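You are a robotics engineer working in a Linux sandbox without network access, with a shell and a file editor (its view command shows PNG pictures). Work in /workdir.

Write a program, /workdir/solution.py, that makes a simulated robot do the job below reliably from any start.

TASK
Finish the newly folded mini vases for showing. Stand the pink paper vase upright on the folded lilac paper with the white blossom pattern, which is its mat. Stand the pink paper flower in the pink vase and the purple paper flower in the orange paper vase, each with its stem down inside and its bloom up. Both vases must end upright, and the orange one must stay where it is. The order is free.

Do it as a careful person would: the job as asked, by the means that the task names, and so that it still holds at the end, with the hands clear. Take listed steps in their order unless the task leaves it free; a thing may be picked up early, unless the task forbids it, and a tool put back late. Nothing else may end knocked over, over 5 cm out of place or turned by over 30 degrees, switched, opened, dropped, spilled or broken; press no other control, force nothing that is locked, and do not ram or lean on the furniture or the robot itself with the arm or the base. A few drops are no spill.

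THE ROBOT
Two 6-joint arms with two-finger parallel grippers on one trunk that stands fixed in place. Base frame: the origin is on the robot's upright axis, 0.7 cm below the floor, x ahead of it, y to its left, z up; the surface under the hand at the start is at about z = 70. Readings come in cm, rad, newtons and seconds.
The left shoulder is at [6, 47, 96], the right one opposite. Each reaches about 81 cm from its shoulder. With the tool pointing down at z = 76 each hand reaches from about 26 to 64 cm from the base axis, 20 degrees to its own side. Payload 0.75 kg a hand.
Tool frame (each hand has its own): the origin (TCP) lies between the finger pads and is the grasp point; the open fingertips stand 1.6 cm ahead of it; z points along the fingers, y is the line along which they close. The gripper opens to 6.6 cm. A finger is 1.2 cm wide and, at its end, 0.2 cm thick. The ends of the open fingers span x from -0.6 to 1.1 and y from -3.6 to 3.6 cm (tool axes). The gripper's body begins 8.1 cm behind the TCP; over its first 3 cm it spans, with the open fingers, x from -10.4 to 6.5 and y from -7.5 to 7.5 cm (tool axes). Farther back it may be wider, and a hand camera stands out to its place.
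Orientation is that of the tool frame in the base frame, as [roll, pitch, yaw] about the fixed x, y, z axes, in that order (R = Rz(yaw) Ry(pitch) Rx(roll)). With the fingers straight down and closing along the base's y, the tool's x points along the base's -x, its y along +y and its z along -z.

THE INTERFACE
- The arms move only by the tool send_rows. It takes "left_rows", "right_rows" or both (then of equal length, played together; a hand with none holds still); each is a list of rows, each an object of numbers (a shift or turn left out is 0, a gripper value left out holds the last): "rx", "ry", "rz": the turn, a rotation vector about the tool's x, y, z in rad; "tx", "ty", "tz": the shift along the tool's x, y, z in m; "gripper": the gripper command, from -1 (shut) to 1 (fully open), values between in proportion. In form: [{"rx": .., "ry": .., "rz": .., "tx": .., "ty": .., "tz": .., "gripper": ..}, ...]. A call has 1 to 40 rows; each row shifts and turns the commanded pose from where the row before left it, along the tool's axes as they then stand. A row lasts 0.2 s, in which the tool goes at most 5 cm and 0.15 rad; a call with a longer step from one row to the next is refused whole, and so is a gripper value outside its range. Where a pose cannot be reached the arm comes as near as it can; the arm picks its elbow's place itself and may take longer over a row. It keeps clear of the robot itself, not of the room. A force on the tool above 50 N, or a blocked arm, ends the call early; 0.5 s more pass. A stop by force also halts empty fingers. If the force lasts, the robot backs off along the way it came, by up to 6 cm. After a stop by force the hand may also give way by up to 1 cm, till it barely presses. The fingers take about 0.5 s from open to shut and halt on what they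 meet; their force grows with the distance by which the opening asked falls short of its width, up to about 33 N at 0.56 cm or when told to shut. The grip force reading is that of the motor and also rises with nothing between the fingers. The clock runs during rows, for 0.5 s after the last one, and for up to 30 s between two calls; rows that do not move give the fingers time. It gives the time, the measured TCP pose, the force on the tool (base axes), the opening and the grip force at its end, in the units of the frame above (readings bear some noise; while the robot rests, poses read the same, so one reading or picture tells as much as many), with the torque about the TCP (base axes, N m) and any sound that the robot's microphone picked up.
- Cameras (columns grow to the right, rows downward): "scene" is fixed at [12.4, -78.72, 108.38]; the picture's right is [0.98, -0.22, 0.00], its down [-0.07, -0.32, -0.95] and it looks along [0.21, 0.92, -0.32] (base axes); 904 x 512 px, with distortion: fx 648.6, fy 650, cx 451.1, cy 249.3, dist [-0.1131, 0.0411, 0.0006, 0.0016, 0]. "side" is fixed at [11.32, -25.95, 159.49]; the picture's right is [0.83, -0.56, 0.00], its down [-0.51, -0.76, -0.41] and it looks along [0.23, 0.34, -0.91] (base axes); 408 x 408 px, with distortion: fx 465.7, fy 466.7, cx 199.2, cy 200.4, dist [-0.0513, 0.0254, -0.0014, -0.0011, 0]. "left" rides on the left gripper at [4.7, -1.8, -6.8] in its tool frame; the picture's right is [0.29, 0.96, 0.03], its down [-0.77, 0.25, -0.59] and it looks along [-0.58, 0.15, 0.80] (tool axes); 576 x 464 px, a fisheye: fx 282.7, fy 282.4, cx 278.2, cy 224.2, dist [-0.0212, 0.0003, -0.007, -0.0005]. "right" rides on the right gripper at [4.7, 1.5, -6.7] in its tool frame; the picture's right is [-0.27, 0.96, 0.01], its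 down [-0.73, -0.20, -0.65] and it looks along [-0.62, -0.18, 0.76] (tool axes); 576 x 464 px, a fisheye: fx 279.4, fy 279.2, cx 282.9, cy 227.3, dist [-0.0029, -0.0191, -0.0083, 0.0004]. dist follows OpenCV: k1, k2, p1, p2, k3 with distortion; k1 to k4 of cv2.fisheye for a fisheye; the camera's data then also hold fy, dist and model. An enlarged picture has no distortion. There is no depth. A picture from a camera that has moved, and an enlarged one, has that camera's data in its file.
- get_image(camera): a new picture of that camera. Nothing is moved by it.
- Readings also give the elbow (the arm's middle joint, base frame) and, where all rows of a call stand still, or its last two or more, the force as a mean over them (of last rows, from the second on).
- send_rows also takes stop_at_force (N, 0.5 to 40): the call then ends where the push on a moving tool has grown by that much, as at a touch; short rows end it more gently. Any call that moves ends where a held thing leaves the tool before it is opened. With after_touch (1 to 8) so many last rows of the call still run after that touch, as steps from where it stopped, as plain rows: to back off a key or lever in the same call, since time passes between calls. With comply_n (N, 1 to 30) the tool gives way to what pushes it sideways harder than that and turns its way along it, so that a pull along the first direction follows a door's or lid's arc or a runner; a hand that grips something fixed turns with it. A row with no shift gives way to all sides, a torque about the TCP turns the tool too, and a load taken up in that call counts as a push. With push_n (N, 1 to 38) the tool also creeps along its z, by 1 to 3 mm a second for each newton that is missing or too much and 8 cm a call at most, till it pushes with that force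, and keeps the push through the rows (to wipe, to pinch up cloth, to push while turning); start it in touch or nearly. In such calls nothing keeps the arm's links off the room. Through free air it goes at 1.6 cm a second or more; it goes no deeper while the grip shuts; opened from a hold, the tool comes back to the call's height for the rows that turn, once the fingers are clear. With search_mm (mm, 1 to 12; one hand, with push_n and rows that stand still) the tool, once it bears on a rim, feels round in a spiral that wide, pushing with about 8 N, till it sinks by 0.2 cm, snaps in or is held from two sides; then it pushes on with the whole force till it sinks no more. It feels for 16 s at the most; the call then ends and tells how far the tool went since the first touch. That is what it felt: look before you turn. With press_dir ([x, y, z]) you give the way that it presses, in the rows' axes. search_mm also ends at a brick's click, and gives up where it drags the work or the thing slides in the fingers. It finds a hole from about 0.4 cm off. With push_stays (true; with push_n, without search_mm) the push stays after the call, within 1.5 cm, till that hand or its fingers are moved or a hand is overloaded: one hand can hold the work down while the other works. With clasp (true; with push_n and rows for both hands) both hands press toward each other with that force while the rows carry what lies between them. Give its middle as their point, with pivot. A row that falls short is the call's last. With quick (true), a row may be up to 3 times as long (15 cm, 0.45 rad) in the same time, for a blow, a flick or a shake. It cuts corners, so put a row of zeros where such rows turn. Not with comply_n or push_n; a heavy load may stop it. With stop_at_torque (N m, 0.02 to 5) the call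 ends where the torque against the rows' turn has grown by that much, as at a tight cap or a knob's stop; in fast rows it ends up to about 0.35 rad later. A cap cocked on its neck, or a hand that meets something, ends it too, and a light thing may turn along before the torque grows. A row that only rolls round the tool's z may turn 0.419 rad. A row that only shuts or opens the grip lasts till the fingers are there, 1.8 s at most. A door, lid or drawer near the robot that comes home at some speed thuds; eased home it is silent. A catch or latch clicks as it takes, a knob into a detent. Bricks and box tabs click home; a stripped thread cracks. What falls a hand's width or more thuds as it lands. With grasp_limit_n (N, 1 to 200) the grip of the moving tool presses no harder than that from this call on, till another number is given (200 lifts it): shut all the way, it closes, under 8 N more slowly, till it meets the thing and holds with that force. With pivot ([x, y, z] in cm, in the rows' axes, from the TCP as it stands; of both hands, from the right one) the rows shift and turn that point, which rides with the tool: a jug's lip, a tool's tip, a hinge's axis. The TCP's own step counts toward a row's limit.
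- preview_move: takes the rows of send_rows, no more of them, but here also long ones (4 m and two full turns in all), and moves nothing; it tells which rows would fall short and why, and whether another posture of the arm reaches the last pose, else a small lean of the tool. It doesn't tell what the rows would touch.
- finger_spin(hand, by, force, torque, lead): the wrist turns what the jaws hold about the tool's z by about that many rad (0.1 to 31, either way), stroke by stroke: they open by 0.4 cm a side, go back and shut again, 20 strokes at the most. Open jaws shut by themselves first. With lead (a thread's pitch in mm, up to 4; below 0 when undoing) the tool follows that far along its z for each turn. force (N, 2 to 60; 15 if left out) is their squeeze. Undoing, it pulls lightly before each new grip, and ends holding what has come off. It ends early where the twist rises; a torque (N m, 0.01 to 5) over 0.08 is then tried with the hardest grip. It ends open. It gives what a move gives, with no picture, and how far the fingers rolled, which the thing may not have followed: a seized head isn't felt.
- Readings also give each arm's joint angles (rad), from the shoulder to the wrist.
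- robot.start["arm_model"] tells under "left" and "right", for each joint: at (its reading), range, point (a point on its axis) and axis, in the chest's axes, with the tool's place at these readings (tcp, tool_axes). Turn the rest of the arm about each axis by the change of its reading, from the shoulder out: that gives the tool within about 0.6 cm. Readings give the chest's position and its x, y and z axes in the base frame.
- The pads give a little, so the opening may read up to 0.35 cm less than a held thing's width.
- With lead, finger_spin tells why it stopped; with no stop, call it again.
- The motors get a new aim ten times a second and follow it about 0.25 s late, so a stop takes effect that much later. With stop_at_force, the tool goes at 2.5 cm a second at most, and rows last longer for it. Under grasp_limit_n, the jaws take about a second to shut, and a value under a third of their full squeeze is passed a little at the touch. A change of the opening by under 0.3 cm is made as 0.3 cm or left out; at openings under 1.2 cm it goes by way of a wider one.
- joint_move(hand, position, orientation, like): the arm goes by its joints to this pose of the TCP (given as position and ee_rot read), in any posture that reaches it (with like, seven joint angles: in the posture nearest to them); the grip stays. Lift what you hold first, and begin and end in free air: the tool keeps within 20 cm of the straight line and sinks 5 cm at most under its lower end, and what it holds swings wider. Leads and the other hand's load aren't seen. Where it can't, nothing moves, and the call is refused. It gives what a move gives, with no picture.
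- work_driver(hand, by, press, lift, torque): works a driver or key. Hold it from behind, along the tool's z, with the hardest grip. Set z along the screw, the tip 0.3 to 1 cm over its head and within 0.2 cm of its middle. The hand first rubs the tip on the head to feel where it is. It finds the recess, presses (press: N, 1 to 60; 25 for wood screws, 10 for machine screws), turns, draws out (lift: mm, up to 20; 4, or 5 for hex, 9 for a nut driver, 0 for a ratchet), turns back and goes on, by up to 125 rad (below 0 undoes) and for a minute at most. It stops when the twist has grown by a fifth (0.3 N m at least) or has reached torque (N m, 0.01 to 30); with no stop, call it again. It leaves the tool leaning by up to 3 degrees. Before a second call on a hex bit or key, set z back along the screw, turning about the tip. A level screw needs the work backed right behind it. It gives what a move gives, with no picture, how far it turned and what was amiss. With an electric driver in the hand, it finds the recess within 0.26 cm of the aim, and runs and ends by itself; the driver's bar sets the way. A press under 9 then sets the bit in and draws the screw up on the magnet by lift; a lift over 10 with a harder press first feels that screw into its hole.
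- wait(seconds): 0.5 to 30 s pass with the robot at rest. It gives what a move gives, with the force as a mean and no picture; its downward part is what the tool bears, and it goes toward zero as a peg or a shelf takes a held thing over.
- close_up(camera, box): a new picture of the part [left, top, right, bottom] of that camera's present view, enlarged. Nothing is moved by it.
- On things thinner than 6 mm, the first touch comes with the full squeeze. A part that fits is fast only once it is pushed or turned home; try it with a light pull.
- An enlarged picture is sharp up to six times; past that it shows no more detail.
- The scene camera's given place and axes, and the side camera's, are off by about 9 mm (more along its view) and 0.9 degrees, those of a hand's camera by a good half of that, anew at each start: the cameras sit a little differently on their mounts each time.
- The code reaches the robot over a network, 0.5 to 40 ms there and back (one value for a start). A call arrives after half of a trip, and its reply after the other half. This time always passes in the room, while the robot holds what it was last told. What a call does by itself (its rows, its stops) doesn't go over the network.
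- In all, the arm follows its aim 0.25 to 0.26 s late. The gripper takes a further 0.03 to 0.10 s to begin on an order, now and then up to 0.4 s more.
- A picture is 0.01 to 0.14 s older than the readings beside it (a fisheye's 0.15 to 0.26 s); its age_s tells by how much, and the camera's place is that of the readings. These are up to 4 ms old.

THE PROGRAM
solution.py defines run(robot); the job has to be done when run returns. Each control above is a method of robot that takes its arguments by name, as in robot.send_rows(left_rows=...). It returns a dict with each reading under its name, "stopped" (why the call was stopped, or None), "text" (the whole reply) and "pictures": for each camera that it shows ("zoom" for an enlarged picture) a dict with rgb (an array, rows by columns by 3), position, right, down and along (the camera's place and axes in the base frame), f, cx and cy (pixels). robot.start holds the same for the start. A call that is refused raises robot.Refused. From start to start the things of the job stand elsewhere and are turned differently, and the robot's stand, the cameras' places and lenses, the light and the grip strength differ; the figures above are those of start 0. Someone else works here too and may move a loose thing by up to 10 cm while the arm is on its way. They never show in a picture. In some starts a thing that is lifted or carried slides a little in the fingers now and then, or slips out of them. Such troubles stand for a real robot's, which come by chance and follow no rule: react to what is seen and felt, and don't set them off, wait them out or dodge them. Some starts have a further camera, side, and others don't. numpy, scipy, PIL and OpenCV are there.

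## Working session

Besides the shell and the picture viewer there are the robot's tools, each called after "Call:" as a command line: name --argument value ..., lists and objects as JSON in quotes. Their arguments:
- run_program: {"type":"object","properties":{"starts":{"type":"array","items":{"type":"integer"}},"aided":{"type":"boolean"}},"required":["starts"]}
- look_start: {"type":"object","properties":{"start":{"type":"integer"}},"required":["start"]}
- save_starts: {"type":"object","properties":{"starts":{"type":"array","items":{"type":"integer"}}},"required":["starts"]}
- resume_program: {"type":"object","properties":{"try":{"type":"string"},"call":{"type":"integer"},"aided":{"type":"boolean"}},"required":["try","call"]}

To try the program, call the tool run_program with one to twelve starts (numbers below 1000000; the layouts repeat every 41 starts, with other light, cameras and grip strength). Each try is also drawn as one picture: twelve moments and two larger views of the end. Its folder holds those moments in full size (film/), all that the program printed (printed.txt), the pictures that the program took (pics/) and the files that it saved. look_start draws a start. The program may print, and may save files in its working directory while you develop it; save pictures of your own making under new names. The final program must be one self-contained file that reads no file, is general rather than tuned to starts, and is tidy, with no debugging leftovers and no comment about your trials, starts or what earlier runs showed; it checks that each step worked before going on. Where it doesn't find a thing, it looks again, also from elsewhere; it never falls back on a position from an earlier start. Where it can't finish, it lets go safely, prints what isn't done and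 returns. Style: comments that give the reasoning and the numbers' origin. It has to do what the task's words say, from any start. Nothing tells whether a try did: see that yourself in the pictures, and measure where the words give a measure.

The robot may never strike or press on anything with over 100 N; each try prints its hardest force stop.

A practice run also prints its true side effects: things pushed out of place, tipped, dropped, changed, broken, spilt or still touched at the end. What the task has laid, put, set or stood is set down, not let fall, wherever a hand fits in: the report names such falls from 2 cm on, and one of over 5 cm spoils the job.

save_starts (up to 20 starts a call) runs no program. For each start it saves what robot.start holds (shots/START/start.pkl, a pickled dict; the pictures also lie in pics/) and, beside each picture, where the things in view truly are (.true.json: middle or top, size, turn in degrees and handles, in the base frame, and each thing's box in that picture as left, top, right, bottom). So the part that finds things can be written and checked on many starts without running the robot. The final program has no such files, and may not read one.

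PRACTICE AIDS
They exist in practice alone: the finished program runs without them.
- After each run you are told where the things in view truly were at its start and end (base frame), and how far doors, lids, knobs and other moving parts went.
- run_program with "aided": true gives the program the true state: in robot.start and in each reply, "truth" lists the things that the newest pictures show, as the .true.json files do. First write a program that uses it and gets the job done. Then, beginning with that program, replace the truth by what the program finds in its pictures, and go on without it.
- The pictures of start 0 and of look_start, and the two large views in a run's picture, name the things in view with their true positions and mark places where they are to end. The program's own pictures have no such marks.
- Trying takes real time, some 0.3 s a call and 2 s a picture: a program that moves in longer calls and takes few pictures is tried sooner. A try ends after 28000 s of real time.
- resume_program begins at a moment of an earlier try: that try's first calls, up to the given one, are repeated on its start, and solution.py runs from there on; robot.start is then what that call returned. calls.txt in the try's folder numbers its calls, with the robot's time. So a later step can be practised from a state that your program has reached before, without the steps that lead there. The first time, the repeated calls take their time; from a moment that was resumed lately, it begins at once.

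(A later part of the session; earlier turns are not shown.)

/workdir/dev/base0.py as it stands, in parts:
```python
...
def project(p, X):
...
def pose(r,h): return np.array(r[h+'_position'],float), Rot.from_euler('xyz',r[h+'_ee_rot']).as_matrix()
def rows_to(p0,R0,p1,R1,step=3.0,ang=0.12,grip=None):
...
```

View /workdir/pics/a.png

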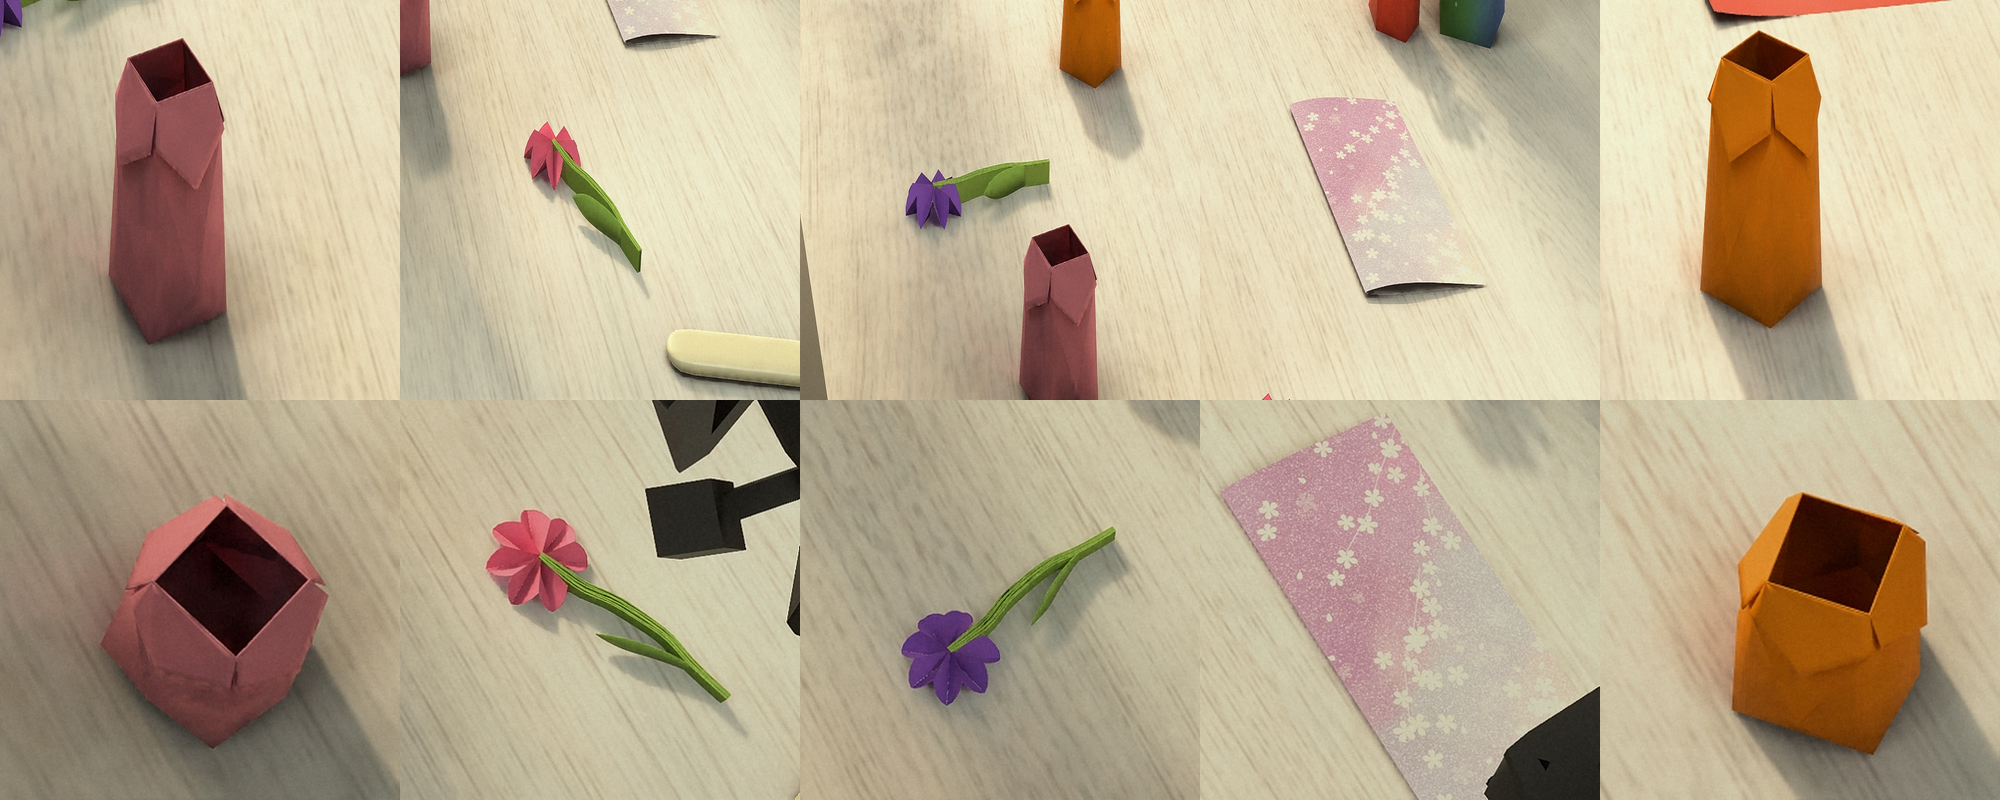

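View /workdir/pics/b.png

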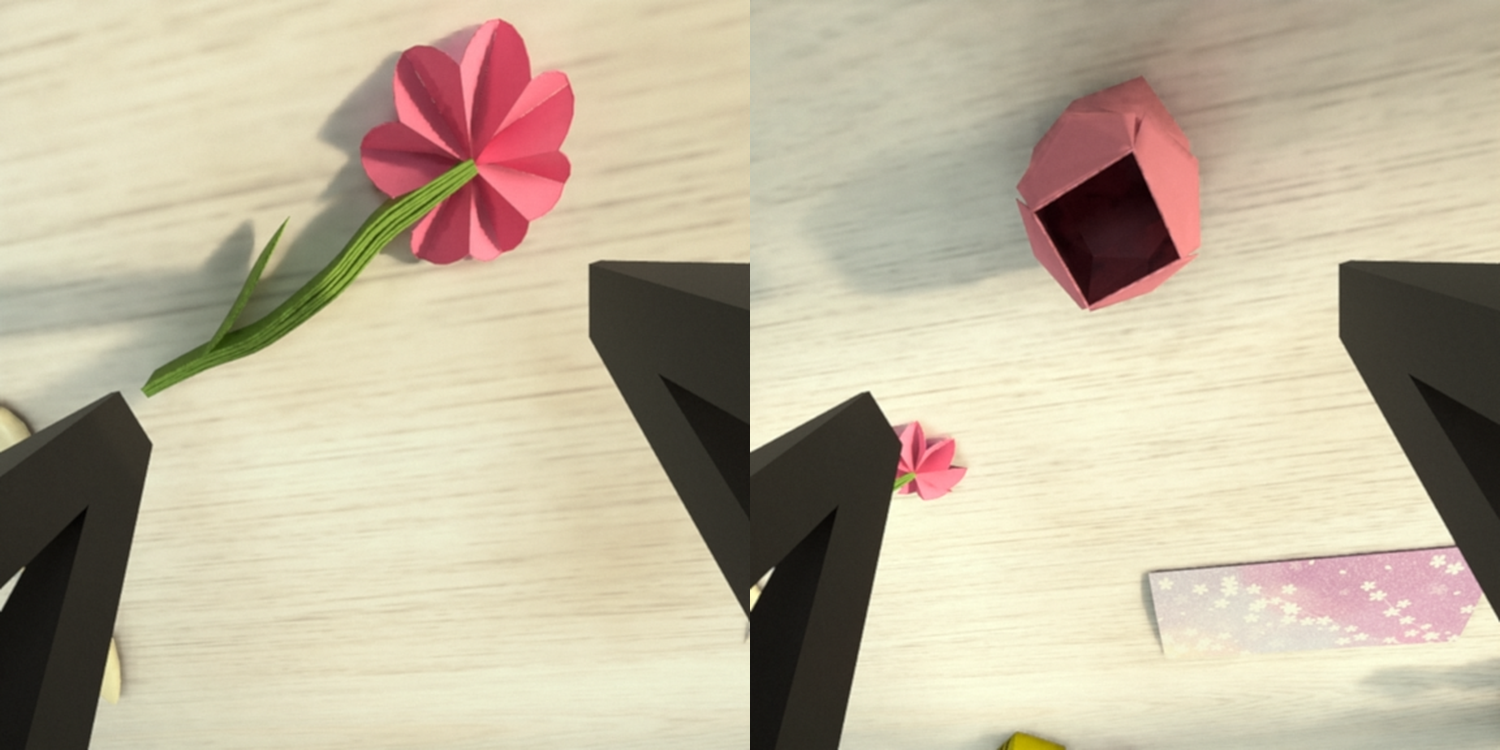

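```bash
cd /workdir; cat > dev/kin0.py <<'E'
def Rz(a): c,s=np.cos(a),np.sin(a); return np.array([[c,-s,0],[s,c,0],[0,0,1.]])
def Ry(a): c,s=np.cos(a),np.sin(a); return np.array([[c,0,s],[0,1.,0],[-s,0,c]])
class Kin:
    def __init__(s,start,h):
        m=start['arm_model'][h]; k=[0,1,3,4,5,6]
        P=np.array(m['point']); s.base=P[1]+start['chest position']
        s.l1=np.linalg.norm(P[3]-P[1]); s.l2=np.linalg.norm(P[5]-P[3]); s.l3=np.linalg.norm(m['tcp']-P[5])
        s.sg=m['axis'][0][2]; s.off=np.arctan2(6,30); s.rng=np.array(m['range'])[k]
    def fk(s,q):
        A=Rz(s.sg*q[0]); e=s.base+A@Ry(q[1]+s.off)[:,2]*s.l1; B=A@Ry(q[1]+q[2]); w=e+B[:,2]*s.l2
        R=B@Rz(s.sg*q[3])@Ry(q[4])@Rz(s.sg*q[5]); return w+R[:,2]*s.l3,R
    def ik(s,p,R,flip=False):
        w=p-R[:,2]*s.l3-s.base; d=np.linalg.norm(w); c=(d*d-s.l1**2-s.l2**2)/(2*s.l1*s.l2)
        if abs(c)>1: return None
        b=np.arccos(c); az=np.arctan2(w[1],w[0]); a=np.arctan2(np.hypot(w[0],w[1]),w[2])-np.arctan2(s.l2*np.sin(b),s.l1+s.l2*c)
        M=(Rz(az)@Ry(a+b)).T@R; f=-1 if flip else 1
        q=np.array([s.sg*az,a-s.off,b+s.off,s.sg*np.arctan2(f*M[1,2],f*M[0,2]),f*np.arccos(M[2,2]),s.sg*np.arctan2(f*M[2,1],-f*M[2,0])])
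        return q if np.all(q>s.rng[:,0]+.08) and np.all(q<s.rng[:,1]-.08) else None
def jq(r,h): return np.array(r[h+'_joint angles'])[[0,1,3,4,5,6]]
def slim(r): return {k:v for k,v in r.items() if k not in('pictures','text')}
E
cat dev/base0.py dev/kin0.py - > solution.py <<'E'
def run(robot):
    s=robot.start
    T={t['name']:t for t in s['truth'] if 'centre' in t}
    zt=T['pink paper vase']['foot_top_z'][0]
    log=dict(start=dict(s),fixed=[],moves=[],views=[])
    for n in ['pink paper vase','pink paper flower','purple paper flower','lilac blossom paper','orange paper vase']:
        for c in ('scene','side'):
            p=s['pictures'][c]; u=project(p,T[n]['centre'])[0]
            d=np.linalg.norm(p['position']-T[n]['centre']); h=p['f']*(5 if 'vase' in n else 7 if 'flower' in n else 10)/d
            try: r=robot.close_up(camera=c,box=[float(u[0]-h),float(u[1]-h),float(u[0]+h),float(u[1]+h)])
            except robot.Refused as e: print(e); continue
            log['fixed'].append((n,c,dict(r['pictures']['zoom'])))
    h='right'; K=Kin(s,h); q=jq(s,h); p,R=pose(s,h); rng=np.random.default_rng(1)
    n=0
    while n<22:
        tgt=np.array(T[['pink paper vase','pink paper flower'][n%2]]['centre'])
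        Rn=Rz(rng.uniform(-np.pi,np.pi))@Ry(np.pi+rng.uniform(-.9,.7))
        look=Rn@np.array([-.62,-.18,.76]); look[2]=min(look[2],-.6)
        pn=tgt-look*(rng.uniform(9,17)/-look[2])
        low=min((pn+Rn@np.array(c))[2] for c in ([-13,0,-10],[7,0,-5],[0,8,-8],[0,-8,-8]))
        qn=K.ik(pn,Rn)
        if qn is None or low<zt+7 or qn[4]<.4 or abs(qn[3])>1.5 or qn[2]<.6 or min((pn+Rn@np.array(c))[0] for c in([0,0,-20],[-13,0,-14],[0,0,0]))<26 or pn[1]>-8 or (pn+Rn@np.array([-10,0,-18]))[1]>-8: continue
        m=int(np.ceil(np.abs(qn-q).sum()/.14))+1; rows=[]
        for t in np.linspace(0,1,m+1)[1:]:
            p1,R1=K.fk(q+(qn-q)*t); rows+=rows_to(p,R,p1,R1,4.5,.145); p,R=p1,R1
        for i in range(0,len(rows),40): r=robot.send_rows(right_rows=rows[i:i+40])
        log['moves'].append((qn,slim(r)))
        r=robot.wait(seconds=0.6); log['moves'].append((qn,slim(r)))
        print(n,r['stopped'],np.round(qn,2),np.sign(qn-q),np.round((qn-jq(r,h))*1000),np.round(K.fk(jq(r,h))[0]-pose(r,h)[0],2))
        q=qn; n+=1
        g=robot.get_image(camera=h); pic=dict(g['pictures'][h]); zs=[]
        for nm in ['pink paper vase','pink paper flower','purple paper flower','orange paper vase']:
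            u=project(pic,T[nm]['centre'])[0]; d=np.linalg.norm(pic['position']-T[nm]['centre']); hh=pic['f']*(4.5 if 'vase' in nm else 6.5)/d
            if 20<u[0]<556 and 20<u[1]<444 and np.hypot(u[0]-283,u[1]-227)<260:
                try: zs.append((nm,dict(robot.close_up(camera=h,box=[float(u[0]-hh),float(u[1]-hh),float(u[0]+hh),float(u[1]+hh)])['pictures']['zoom'])))
                except robot.Refused as e: print(e)
        ex={c:dict(robot.get_image(camera=c)['pictures'][c]) for c in ('scene','side')}
        log['views'].append((slim(r),pic,zs,ex,g['truth']))
    pickle.dump(log,open('log.pkl','wb'))
E
```

```text
(no output)
```

Call:
run_program --starts '[0,2,9]' --aided true

```text
start 0: the program ran to its end; ended at 170 s after 204 calls; force stops 0; side effects: pink vase lies mostly off the cloth; picture: runs/005_start0/film.png
truly, at the start (base frame, cm): pink paper vase middle [32.0, -13.2, 72.5], turned 102.0 degrees; lilac blossom paper middle [51.5, -9.5, 70.2], its own corners [[55.6, -3.0, 70.1], [54.0, -16.8, 70.1], [54.0, -16.8, 70.1], [55.6, -3.0, 70.1]], 51% lying open; purple paper flower middle [31.0, 1.0, 70.5], turned -175.0 degrees; orange paper vase top [41.1, 11.0, 70.2], turned 36.0 degrees; pink paper flower middle [39.9, -25.4, 70.5], turned 108.0 degrees; pink paper vase top [32.0, -13.2, 70.2], turned 102.0 degrees; bone folder middle [46.7, -35.9, 70.3], turned -18.0 degrees; orange paper vase middle [41.1, 11.0, 72.5], turned 36.0 degrees; wooden plaque middle [36.9, -43.1, 70.2], turned -69.0 degrees; eraser middle [45.1, -44.9, 70.6], turned -86.0 degrees; yellow paper cube figure middle [62.2, -27.6, 71.2], turned 104.0 degrees; cotton swab middle [58.3, 3.6, 73.3], turned -123.0 degrees; cotton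 swab middle [58.5, 3.5, 73.3], turned -4.0 degrees; black felt pen cap middle [57.1, -46.2, 70.6], turned -91.0 degrees; cotton swab middle [58.7, 2.9, 73.3], turned -31.0 degrees; cotton swab middle [59.0, 2.7, 73.7], turned -6.0 degrees
truly, at the end (base frame, cm): pink paper vase middle [32.0, -13.2, 72.5], turned 102.0 degrees; lilac blossom paper middle [51.5, -9.5, 70.2], its own corners [[55.6, -3.0, 70.1], [54.0, -16.8, 70.1], [54.0, -16.8, 70.1], [55.6, -3.0, 70.1]], 51% lying open; purple paper flower middle [31.0, 1.0, 70.5], turned -175.0 degrees; orange paper vase top [41.1, 11.0, 70.2], turned 36.0 degrees; pink paper flower middle [39.9, -25.4, 70.5], turned 108.0 degrees; pink paper vase top [32.0, -13.2, 70.2], turned 102.0 degrees; wooden plaque middle [36.9, -43.1, 70.2], turned -69.0 degrees; bone folder middle [46.7, -35.9, 70.3], turned -18.0 degrees; eraser middle [45.1, -44.9, 70.6], turned -86.0 degrees; orange paper vase middle [41.1, 11.0, 72.5], turned 36.0 degrees; black felt pen cap middle [57.1, -46.2, 70.6], turned -91.0 degrees; ink pad lid middle [49.6, -55.7, 71.4], turned to -0.0 degrees (shut 0.0, open 120.0); ink pad middle [49.8, -55.9, 70.6], turned -139.0 degrees; yellow paper cube figure middle [62.2, -27.6, 71.2], turned 104.0 degrees; pink felt pen cap middle [57.3, -50.7, 70.6], turned -84.0 degrees; black felt pen middle [61.8, -46.2, 70.6], turned -91.0 degrees
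truly, parts that move: ink pad lid turns from 0 (shut) to 120 (open) degrees: -0 at the start, -0 to -0 on the way, -0 at the end
  0.34  1.93 -0.18  0.59 -2.67] [ 1.  1. -1. -1. -1. -1.] [ 4.  9. -2. -9. -4.  3.] [ 0.05  0.   -0.03]
4 None [0.83 0.47 1.71 0.45 0.89 1.62] [ 1.  1. -1.  1.  1.  1.] [ 1.  9. -5. 12.  3.  5.] [-0.01  0.07 -0.07]
-47.76522936312526 is not a number from 0 to 464
5 None [ 0.5   0.34  1.91 -0.27  0.71 -2.21] [-1. -1.  1. -1. -1. -1.] [ -5. -29.   8.   1.  -2.  -6.] [ 0.07 -0.02 -0.07]
6 None [ 0.78  0.09  2.06 -0.08  1.03 -0.92] [ 1. -1.  1.  1.  1.  1.] [  3. -21.   6.   5.   8.   8.] [ 0.08  0.03 -0.01]
7 None [ 0.43  0.71  1.27  0.01  1.22 -2.96] [-1.  1. -1.  1.  1. -1.] [-3.  5.  0.  1.  2. -4.] [0.09 0.03 0.02]
8 None [ 0.78  0.51  1.44 -0.05  1.08 -2.73] [ 1. -1.  1. -1. -1.  1.] [  3. -37.  12.   0.  -8.   3.] [ 0.01  0.06 -0.02]
9 None [0.46 0.31 1.97 0.37 0.52 2.39] [-1. -1.  1.  1. -1.  1.] [ -2. -27.   3. -10.   1.  17.] [ 0.03  0.04 -0.01]
10 None [-0.05  0.08  2.27  0.65  1.09 -2.25] [-1. -1.  1.  1.  1. -1.] [ -3. -19.   8.  -7.  -0.   2.] [ 0.04  0.   -0.02]
11 None [ 0.75  0.36  1.99 -0.64  0.93 -1.09] [ 1.  1. -1. -1. -1.  1.] [ 2. 11. -4. -1. -1.  0.] [ 0.04  0.   -0.03]
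478.8356370790487 is not a number from 0 to 464
12 None [ 0.4   0.44  1.65  0.21  1.17 -2.18] [-1.  1. -1.  1.  1. -1.] [-5. 11. -4.  3.  2. -5.] [0.05 0.02 0.01]
13 None [ 0.45  0.43  1.64 -0.06  0.9  -2.81] [ 1. -1. -1. -1. -1. -1.] [ 1. -5. -2. -6. -2. -1.] [0.1  0.06 0.01]
14 None [0.84 0.44 1.79 0.34 0.68 2.2 ] [ 1.  1.  1.  1. -1.  1.] [ 2.  7.  7.  5. -3.  5.] [-0.    0.03 -0.03]
-33.25492001685248 is not a number from 0 to 464
15 None [-0.3   0.75  1.29  0.52  1.72 -2.48] [-1.  1. -1.  1.  1. -1.] [-5.  5. -6. -8.  1. -1.] [ 0.03  0.01 -0.05]
16 None [ 0.83  0.56  1.5  -0.02  0.98 -2.96] [ 1. -1.  1. -1. -1. -1.] [ -0. -33.  10.   1.  -5.  -5.] [-0.02  0.06 -0.01]
17 None [ 0.52  0.26  2.07 -0.14  0.91 -0.8 ] [-1. -1.  1. -1. -1.  1.] [ -6. -23.  13.  -4.  -7.   7.] [0.05 0.03 0.02]
18 None [ 0.73  0.24  1.88 -0.13  1.02 -1.51] [ 1. -1. -1.  1.  1. -1.] [ -3. -24.  -2.   5.  -2. -10.] [ 0.05  0.04 -0.01]
-9.435641194026232 is not a number from 0 to 464
19 None [ 0.79  0.51  1.71 -0.04  0.93  1.81] [ 1.  1. -1.  1. -1.  1.] [ -3.   9.  -2.  10. -10.  -3.] [-0.01  0.02 -0.04]
-44.824441030964834 is not a number from 0 to 464
20 None [ 0.78  0.05  2.12 -0.05  1.01 -0.82] [-1. -1.  1. -1.  1. -1.] [ -6. -19.   6.   3.  -3.  -9.] [ 0.02  0.02 -0.03]
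21 None [ 0.41  0.2   2.3   0.13  0.57 -0.89] [-1.  1.  1.  1. -1. -1.] [-10.  16.   8.   2.  -6.  -9.] [0.06 0.01 0.  ]

start 2: the program ran to its end; ended at 158 s after 193 calls; force stops 0; side effects: pink vase lies mostly off the cloth; picture: runs/005_start2/film.png
truly, at the start (base frame, cm): pink paper vase middle [46.0, -8.8, 82.1], turned 65.0 degrees; lilac blossom paper middle [69.2, -15.7, 79.2], its own corners [[73.5, -8.1, 79.0], [72.4, -23.8, 79.0], [72.4, -23.8, 79.0], [73.5, -8.1, 79.0]], 51% lying open; purple paper flower middle [37.8, 3.7, 79.6], turned 51.0 degrees; orange paper vase top [52.1, 23.7, 79.2], turned -10.0 degrees; pink paper flower middle [50.0, -26.0, 79.6], turned -10.0 degrees; pink paper vase top [46.0, -8.8, 79.2], turned 65.0 degrees; orange paper vase middle [52.1, 23.7, 82.1], turned -10.0 degrees
truly, at the end (base frame, cm): pink paper vase middle [46.0, -8.8, 82.1], turned 65.0 degrees; lilac blossom paper middle [69.2, -15.7, 79.2], its own corners [[73.5, -8.1, 79.0], [72.4, -23.8, 79.0], [72.4, -23.8, 79.0], [73.5, -8.1, 79.0]], 51% lying open; purple paper flower middle [37.8, 3.7, 79.6], turned 51.0 degrees; orange paper vase top [52.1, 23.7, 79.2], turned -10.0 degrees; pink paper flower middle [50.0, -26.0, 79.6], turned -10.0 degrees; pink paper vase top [46.0, -8.8, 79.2], turned 65.0 degrees; orange paper vase middle [52.1, 23.7, 82.1], turned -10.0 degrees; bone folder middle [64.1, -47.5, 79.3], turned -152.0 degrees; eraser middle [66.2, -53.2, 79.6], turned -125.0 degrees; wooden plaque middle [52.0, -60.9, 79.2], turned -79.0 degrees; yellow paper cube figure middle [80.9, -35.1, 80.4], turned -127.0 degrees; red paper cube figure middle [83.4, -27.9, 80.3], turned -144.0 degrees
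.01]
4 None [ 0.06  0.31  1.55  0.59  1.42 -1.87] [-1.  1.  1.  1.  1. -1.] [ 2. -7.  2. -6. 10.  7.] [ 0.04  0.04 -0.06]
5 None [ 0.59  0.4   1.56 -0.54  1.18 -1.47] [ 1.  1.  1. -1. -1.  1.] [  3.   9.  -2. -12.  -3.   4.] [ 0.    0.01 -0.04]
6 None [ 0.02  0.78  0.84  0.73  1.88 -1.96] [-1.  1. -1.  1.  1. -1.] [-1. -4. 10. -6. -3. -2.] [ 0.07  0.01 -0.06]
-41.42812426623129 is not a number from 0 to 464
7 None [-0.21  0.    2.21  0.76  0.98 -1.86] [-1. -1.  1.  1. -1.  1.] [ -3. -25.   3. -11.  -6.  20.] [ 0.05  0.03 -0.04]
8 None [ 0.61  0.62  0.94 -0.11  1.57 -1.69] [ 1.  1. -1. -1.  1.  1.] [ 1.  1.  6. -6.  0.  4.] [ 0.05 -0.   -0.05]
-10.716319844769743 is not a number from 0 to 464
9 None [ 0.64  0.6   1.21 -0.03  1.33  1.64] [ 1. -1.  1.  1. -1.  1.] [  2. -24.   5.  -5.  -3.   9.] [-0.03  0.09 -0.02]
10 None [ 0.33 -0.1   2.27  0.89  0.71 -1.53] [-1. -1.  1.  1. -1. -1.] [ -5. -22.  10.  -7.   0.   6.] [0.07 0.06 0.03]
11 None [0.54 0.5  1.32 0.14 1.41 1.01] [ 1.  1. -1. -1.  1.  1.] [ 3.  9. -7. -4.  8.  4.] [ 0.    0.02 -0.03]
12 None [ 0.75  0.62  0.98 -0.28  1.34 -2.18] [ 1.  1. -1. -1. -1. -1.] [ 1. -1. 12. -4. -9. -4.] [ 0.04  0.05 -0.03]
13 None [ 0.24  0.25  1.59 -0.06  1.32 -1.38] [-1. -1.  1.  1. -1.  1.] [ -1. -26.   4.  -9.   1.   7.] [ 0.08 -0.01 -0.05]
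14 None [ 0.7   0.34  1.59  0.05  1.12 -0.51] [ 1.  1.  1.  1. -1.  1.] [-1. 13.  4.  5. -4. -2.] [ 0.06  0.04 -0.05]
15 None [0.46 0.66 1.12 0.14 1.68 0.41] [-1.  1. -1.  1.  1.  1.] [-1.  6.  1. -4.  0.  5.] [ 0.04  0.03 -0.07]
579.0461953155453 is not a number from 0 to 576
16 None [ 0.62  0.45  1.39  0.05  1.27 -1.09] [ 1. -1.  1. -1. -1. -1.] [  5. -29.   9.  -4.  -2.   1.] [ 0.05  0.02 -0.05]
-68.56111777504769 is not a number from 0 to 464
17 None [-0.09  0.77  0.72  0.22  1.82 -2.2 ] [-1.  1. -1.  1.  1. -1.] [  3.  -4.   3. -12.  -0.   0.] [ 0.05 -0.02 -0.08]
18 None [0.58 0.42 1.44 0.58 0.82 2.16] [ 1. -1.  1.  1. -1.  1.] [  3. -32.   4.  -7.  -3.  13.] [ 0.05  0.1  -0.03]
469.38046987990174 is not a number from 0 to 464
19 None [0.55 0.56 1.23 0.13 1.37 1.41] [-1.  1. -1. -1.  1. -1.] [  1.   5.   1. -10.   2.  -2.] [ 0.07  0.05 -0.08]
-55.54768807795719 is not a number from 0 to 464
20 None [ 0.53  0.3   1.63  0.18  1.12 -1.1 ] [-1. -1.  1.  1. -1. -1.] [ -0. -30.  12.  -5.  -2.  -2.] [-0.02  0.06 -0.03]
-18.519209759224694 is not a number from 0 to 464
21 None [ 0.51  0.6   1.14 -0.06  1.78 -0.16] [-1.  1. -1. -1.  1.  1.] [ 0. -1. 12. -8. -6.  7.] [-0.01  0.08 -0.09]

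start 9: the program ran to its end; ended at 179 s after 194 calls; force stops 0; side effects: pink vase lies mostly off the cloth; picture: runs/005_start9/film.png
truly, at the start (base frame, cm): pink paper vase middle [40.2, -11.2, 72.2], turned -164.0 degrees; lilac blossom paper middle [50.4, -7.4, 69.8], its own corners [[53.8, -0.5, 69.7], [53.8, -14.4, 69.7], [53.7, -14.4, 69.7], [53.7, -0.5, 69.7]], 51% lying open; purple paper flower middle [23.0, 15.1, 70.2], turned -33.0 degrees; orange paper vase top [49.9, 16.3, 69.9], turned -43.0 degrees; pink paper flower middle [36.2, -23.5, 70.2], turned 37.0 degrees; pink paper vase top [40.2, -11.2, 69.9], turned -164.0 degrees; bone folder middle [42.9, -38.4, 70.0], turned -9.0 degrees; orange paper vase middle [49.9, 16.3, 72.2], turned -43.0 degrees; yellow paper cube figure middle [62.5, -24.0, 70.9], turned -38.0 degrees; eraser middle [53.0, -43.1, 70.2], turned -105.0 degrees; cotton swab middle [57.5, 7.5, 73.8], turned -57.0 degrees; red paper cube figure middle [65.3, -17.2, 70.9], turned -47.0 degrees; cotton swab middle [57.4, 7.9, 73.4], turned -82.0 degrees; cotton swab middle [57.7, 8.7, 73.4], turned -173.0 degrees; cotton swab middle [57.6, 7.8, 73.4], turned -125.0 degrees; cotton swab middle [57.6, 7.6, 73.5], turned -9.0 degrees
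truly, at the end (base frame, cm): pink paper vase middle [40.2, -11.2, 72.2], turned -164.0 degrees; lilac blossom paper middle [50.4, -7.4, 69.8], its own corners [[53.8, -0.5, 69.7], [53.8, -14.4, 69.7], [53.7, -14.4, 69.7], [53.7, -0.5, 69.7]], 51% lying open; purple paper flower middle [23.0, 15.1, 70.2], turned -33.0 degrees; orange paper vase top [49.9, 16.3, 69.9], turned -43.0 degrees; pink paper flower middle [36.2, -23.5, 70.2], turned 37.0 degrees; pink paper vase top [40.2, -11.2, 69.9], turned -164.0 degrees; bone folder middle [42.9, -38.4, 70.0], turned -9.0 degrees; orange paper vase middle [49.9, 16.3, 72.2], turned -43.0 degrees; cotton swab middle [57.5, 7.5, 73.8], turned -57.0 degrees; cotton swab middle [57.4, 7.9, 73.4], turned -82.0 degrees; wooden plaque middle [39.6, -47.5, 69.9], turned -57.0 degrees; cotton swab middle [58.1, 7.9, 73.4], turned -139.0 degrees; cotton swab middle [57.8, 7.3, 73.3], turned -165.0 degrees; cotton swab middle [57.9, 7.2, 73.5], turned -112.0 degrees; cotton swab middle [58.1, 7.6, 73.3], turned -94.0 degrees; cotton swab middle [58.5, 7.8, 73.4], turned -153.0 degrees
.   7.] [-0.02  0.04 -0.05]
3 None [0.57 0.43 1.88 0.48 0.86 1.32] [ 1.  1.  1.  1. -1.  1.] [  2. -19.   4.   7.   4.   5.] [-0.01 -0.02 -0.04]
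4 None [ 0.76  0.55  1.48 -0.26  0.98 -2.  ] [ 1.  1. -1. -1.  1. -1.] [ -0.   9.  -5.  12.   4. -13.] [ 0.   -0.01 -0.01]
469.8673025471547 is not a number from 0 to 464
5 None [ 0.44  0.07  2.19 -0.1   0.91 -1.23] [-1. -1.  1.  1. -1.  1.] [ -2. -22.  11.   7.   2.   5.] [ 0.01  0.   -0.05]
6 None [ 0.7   0.8   0.94 -0.04  1.29 -2.83] [ 1.  1. -1.  1.  1. -1.] [ -1.  10. -11.  10.  10. -10.] [-0.    0.04 -0.02]
7 None [0.56 0.26 2.06 0.34 0.46 2.49] [-1. -1.  1.  1. -1.  1.] [ -0. -22.   5.  -3.  -0.  18.] [ 0.    0.05 -0.01]
8 None [ 0.01  0.29  1.95  0.65  1.14 -2.15] [-1.  1. -1.  1.  1. -1.] [-4. 11.  0. -3. -1.  2.] [ 0.07  0.02 -0.  ]
9 None [ 0.79  0.48  1.83 -0.25  1.21 -0.46] [ 1.  1. -1. -1.  1.  1.] [ 1.  7. -1. 10.  7. -6.] [ 0.04  0.04 -0.04]
473.45891601258666 is not a number from 0 to 464
10 None [ 0.37  0.71  1.18  0.2   1.37 -2.16] [-1.  1. -1.  1.  1. -1.] [-1.  5.  1.  5.  3. -2.] [ 0.01 -0.01 -0.1 ]
11 None [ 0.52  0.36  1.76 -0.08  0.86 -2.72] [ 1. -1.  1. -1. -1. -1.] [ -0. -23.   5.   6.   0. -10.] [ 0.04 -0.01  0.01]
12 None [-0.02  0.66  1.4   0.67  1.56 -2.28] [-1.  1. -1.  1.  1.  1.] [-2.  8.  1. -2.  2.  6.] [ 0.05 -0.04 -0.07]
13 None [ 0.63  0.22  2.16 -0.13  0.88 -0.7 ] [ 1. -1.  1. -1. -1.  1.] [ -1. -19.   8.   6.  -8.  -6.] [-0.02 -0.03 -0.08]
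14 None [ 0.65  0.47  1.53 -0.12  1.13 -1.61] [ 1.  1. -1.  1.  1. -1.] [ -3.  14.  -3.  11.  -3. -14.] [ 0.05  0.   -0.01]
15 None [ 0.89  0.49  1.76 -0.04  0.9   1.9 ] [ 1.  1.  1.  1. -1.  1.] [ 3.  8.  9. 14. -4.  2.] [ 0.01  0.04 -0.  ]
16 None [ 0.31  0.03  2.6   1.49  0.54 -2.28] [-1. -1.  1.  1. -1. -1.] [ -6. -13.   7.  -4.   3.   0.] [ 0.08 -0.   -0.02]
17 None [0.78 0.37 1.9  0.2  0.93 1.16] [ 1.  1. -1. -1.  1.  1.] [ 1.  9. -8.  9.  9. -2.] [ 0.01  0.04 -0.03]
18 None [ 0.79  0.49  1.53 -0.35  0.95 -1.99] [ 1.  1. -1. -1.  1. -1.] [  2.  10.  -9.  13.   1. -10.] [ 0.04  0.02 -0.02]
468.30092972092035 is not a number from 0 to 464
19 None [ 0.43  0.03  2.24 -0.07  0.89 -1.15] [-1. -1.  1.  1. -1.  1.] [ -4. -18.   8.   6.  -1.   2.] [ 0.01 -0.02 -0.07]
20 None [ 0.76  0.35  1.97  0.06  0.73 -0.48] [ 1.  1. -1.  1. -1.  1.] [ 1.  8. -4. 12.  1. -6.] [-0.02  0.04 -0.02]
-8.426763803961222 is not a number from 0 to 464
21 None [0.66 0.48 1.79 0.22 1.17 0.5 ] [-1.  1. -1.  1.  1.  1.] [-4. 13. -5. 14.  5. -4.] [ 0.04  0.03 -0.03]
```

```bash
cd /workdir; cat > dev/mont.py <<'E'
from PIL import Image
import numpy as np
def mont(ims,cols,w,h,fn):
    M=Image.new('RGB',(w*cols,h*((len(ims)+cols-1)//cols)))
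    for i,m in enumerate(ims):
        m=Image.fromarray(np.ascontiguousarray(m)) if not isinstance(m,Image.Image) else m
        k=min(w/m.size[0],h/m.size[1]); M.paste(m.resize((max(1,int(m.size[0]*k)),max(1,int(m.size[1]*k))),Image.LANCZOS),(w*(i%cols),h*(i//cols)))
    M.save('/workdir/pics/'+fn)
E
cd dev; python3 -c "
import pickle
from mont import *
L=pickle.load(open('../runs/005_start2/log.pkl','rb'))
mont([z['rgb'] for v in L['views'] for n,z in v[2] if 'pink' in n][:18],6,300,300,'a.png')
mont([v[3]['scene']['rgb'][:400,250:750] for v in L['views']][:12],4,450,360,'b.png')
"
```

```text
(no output)
```

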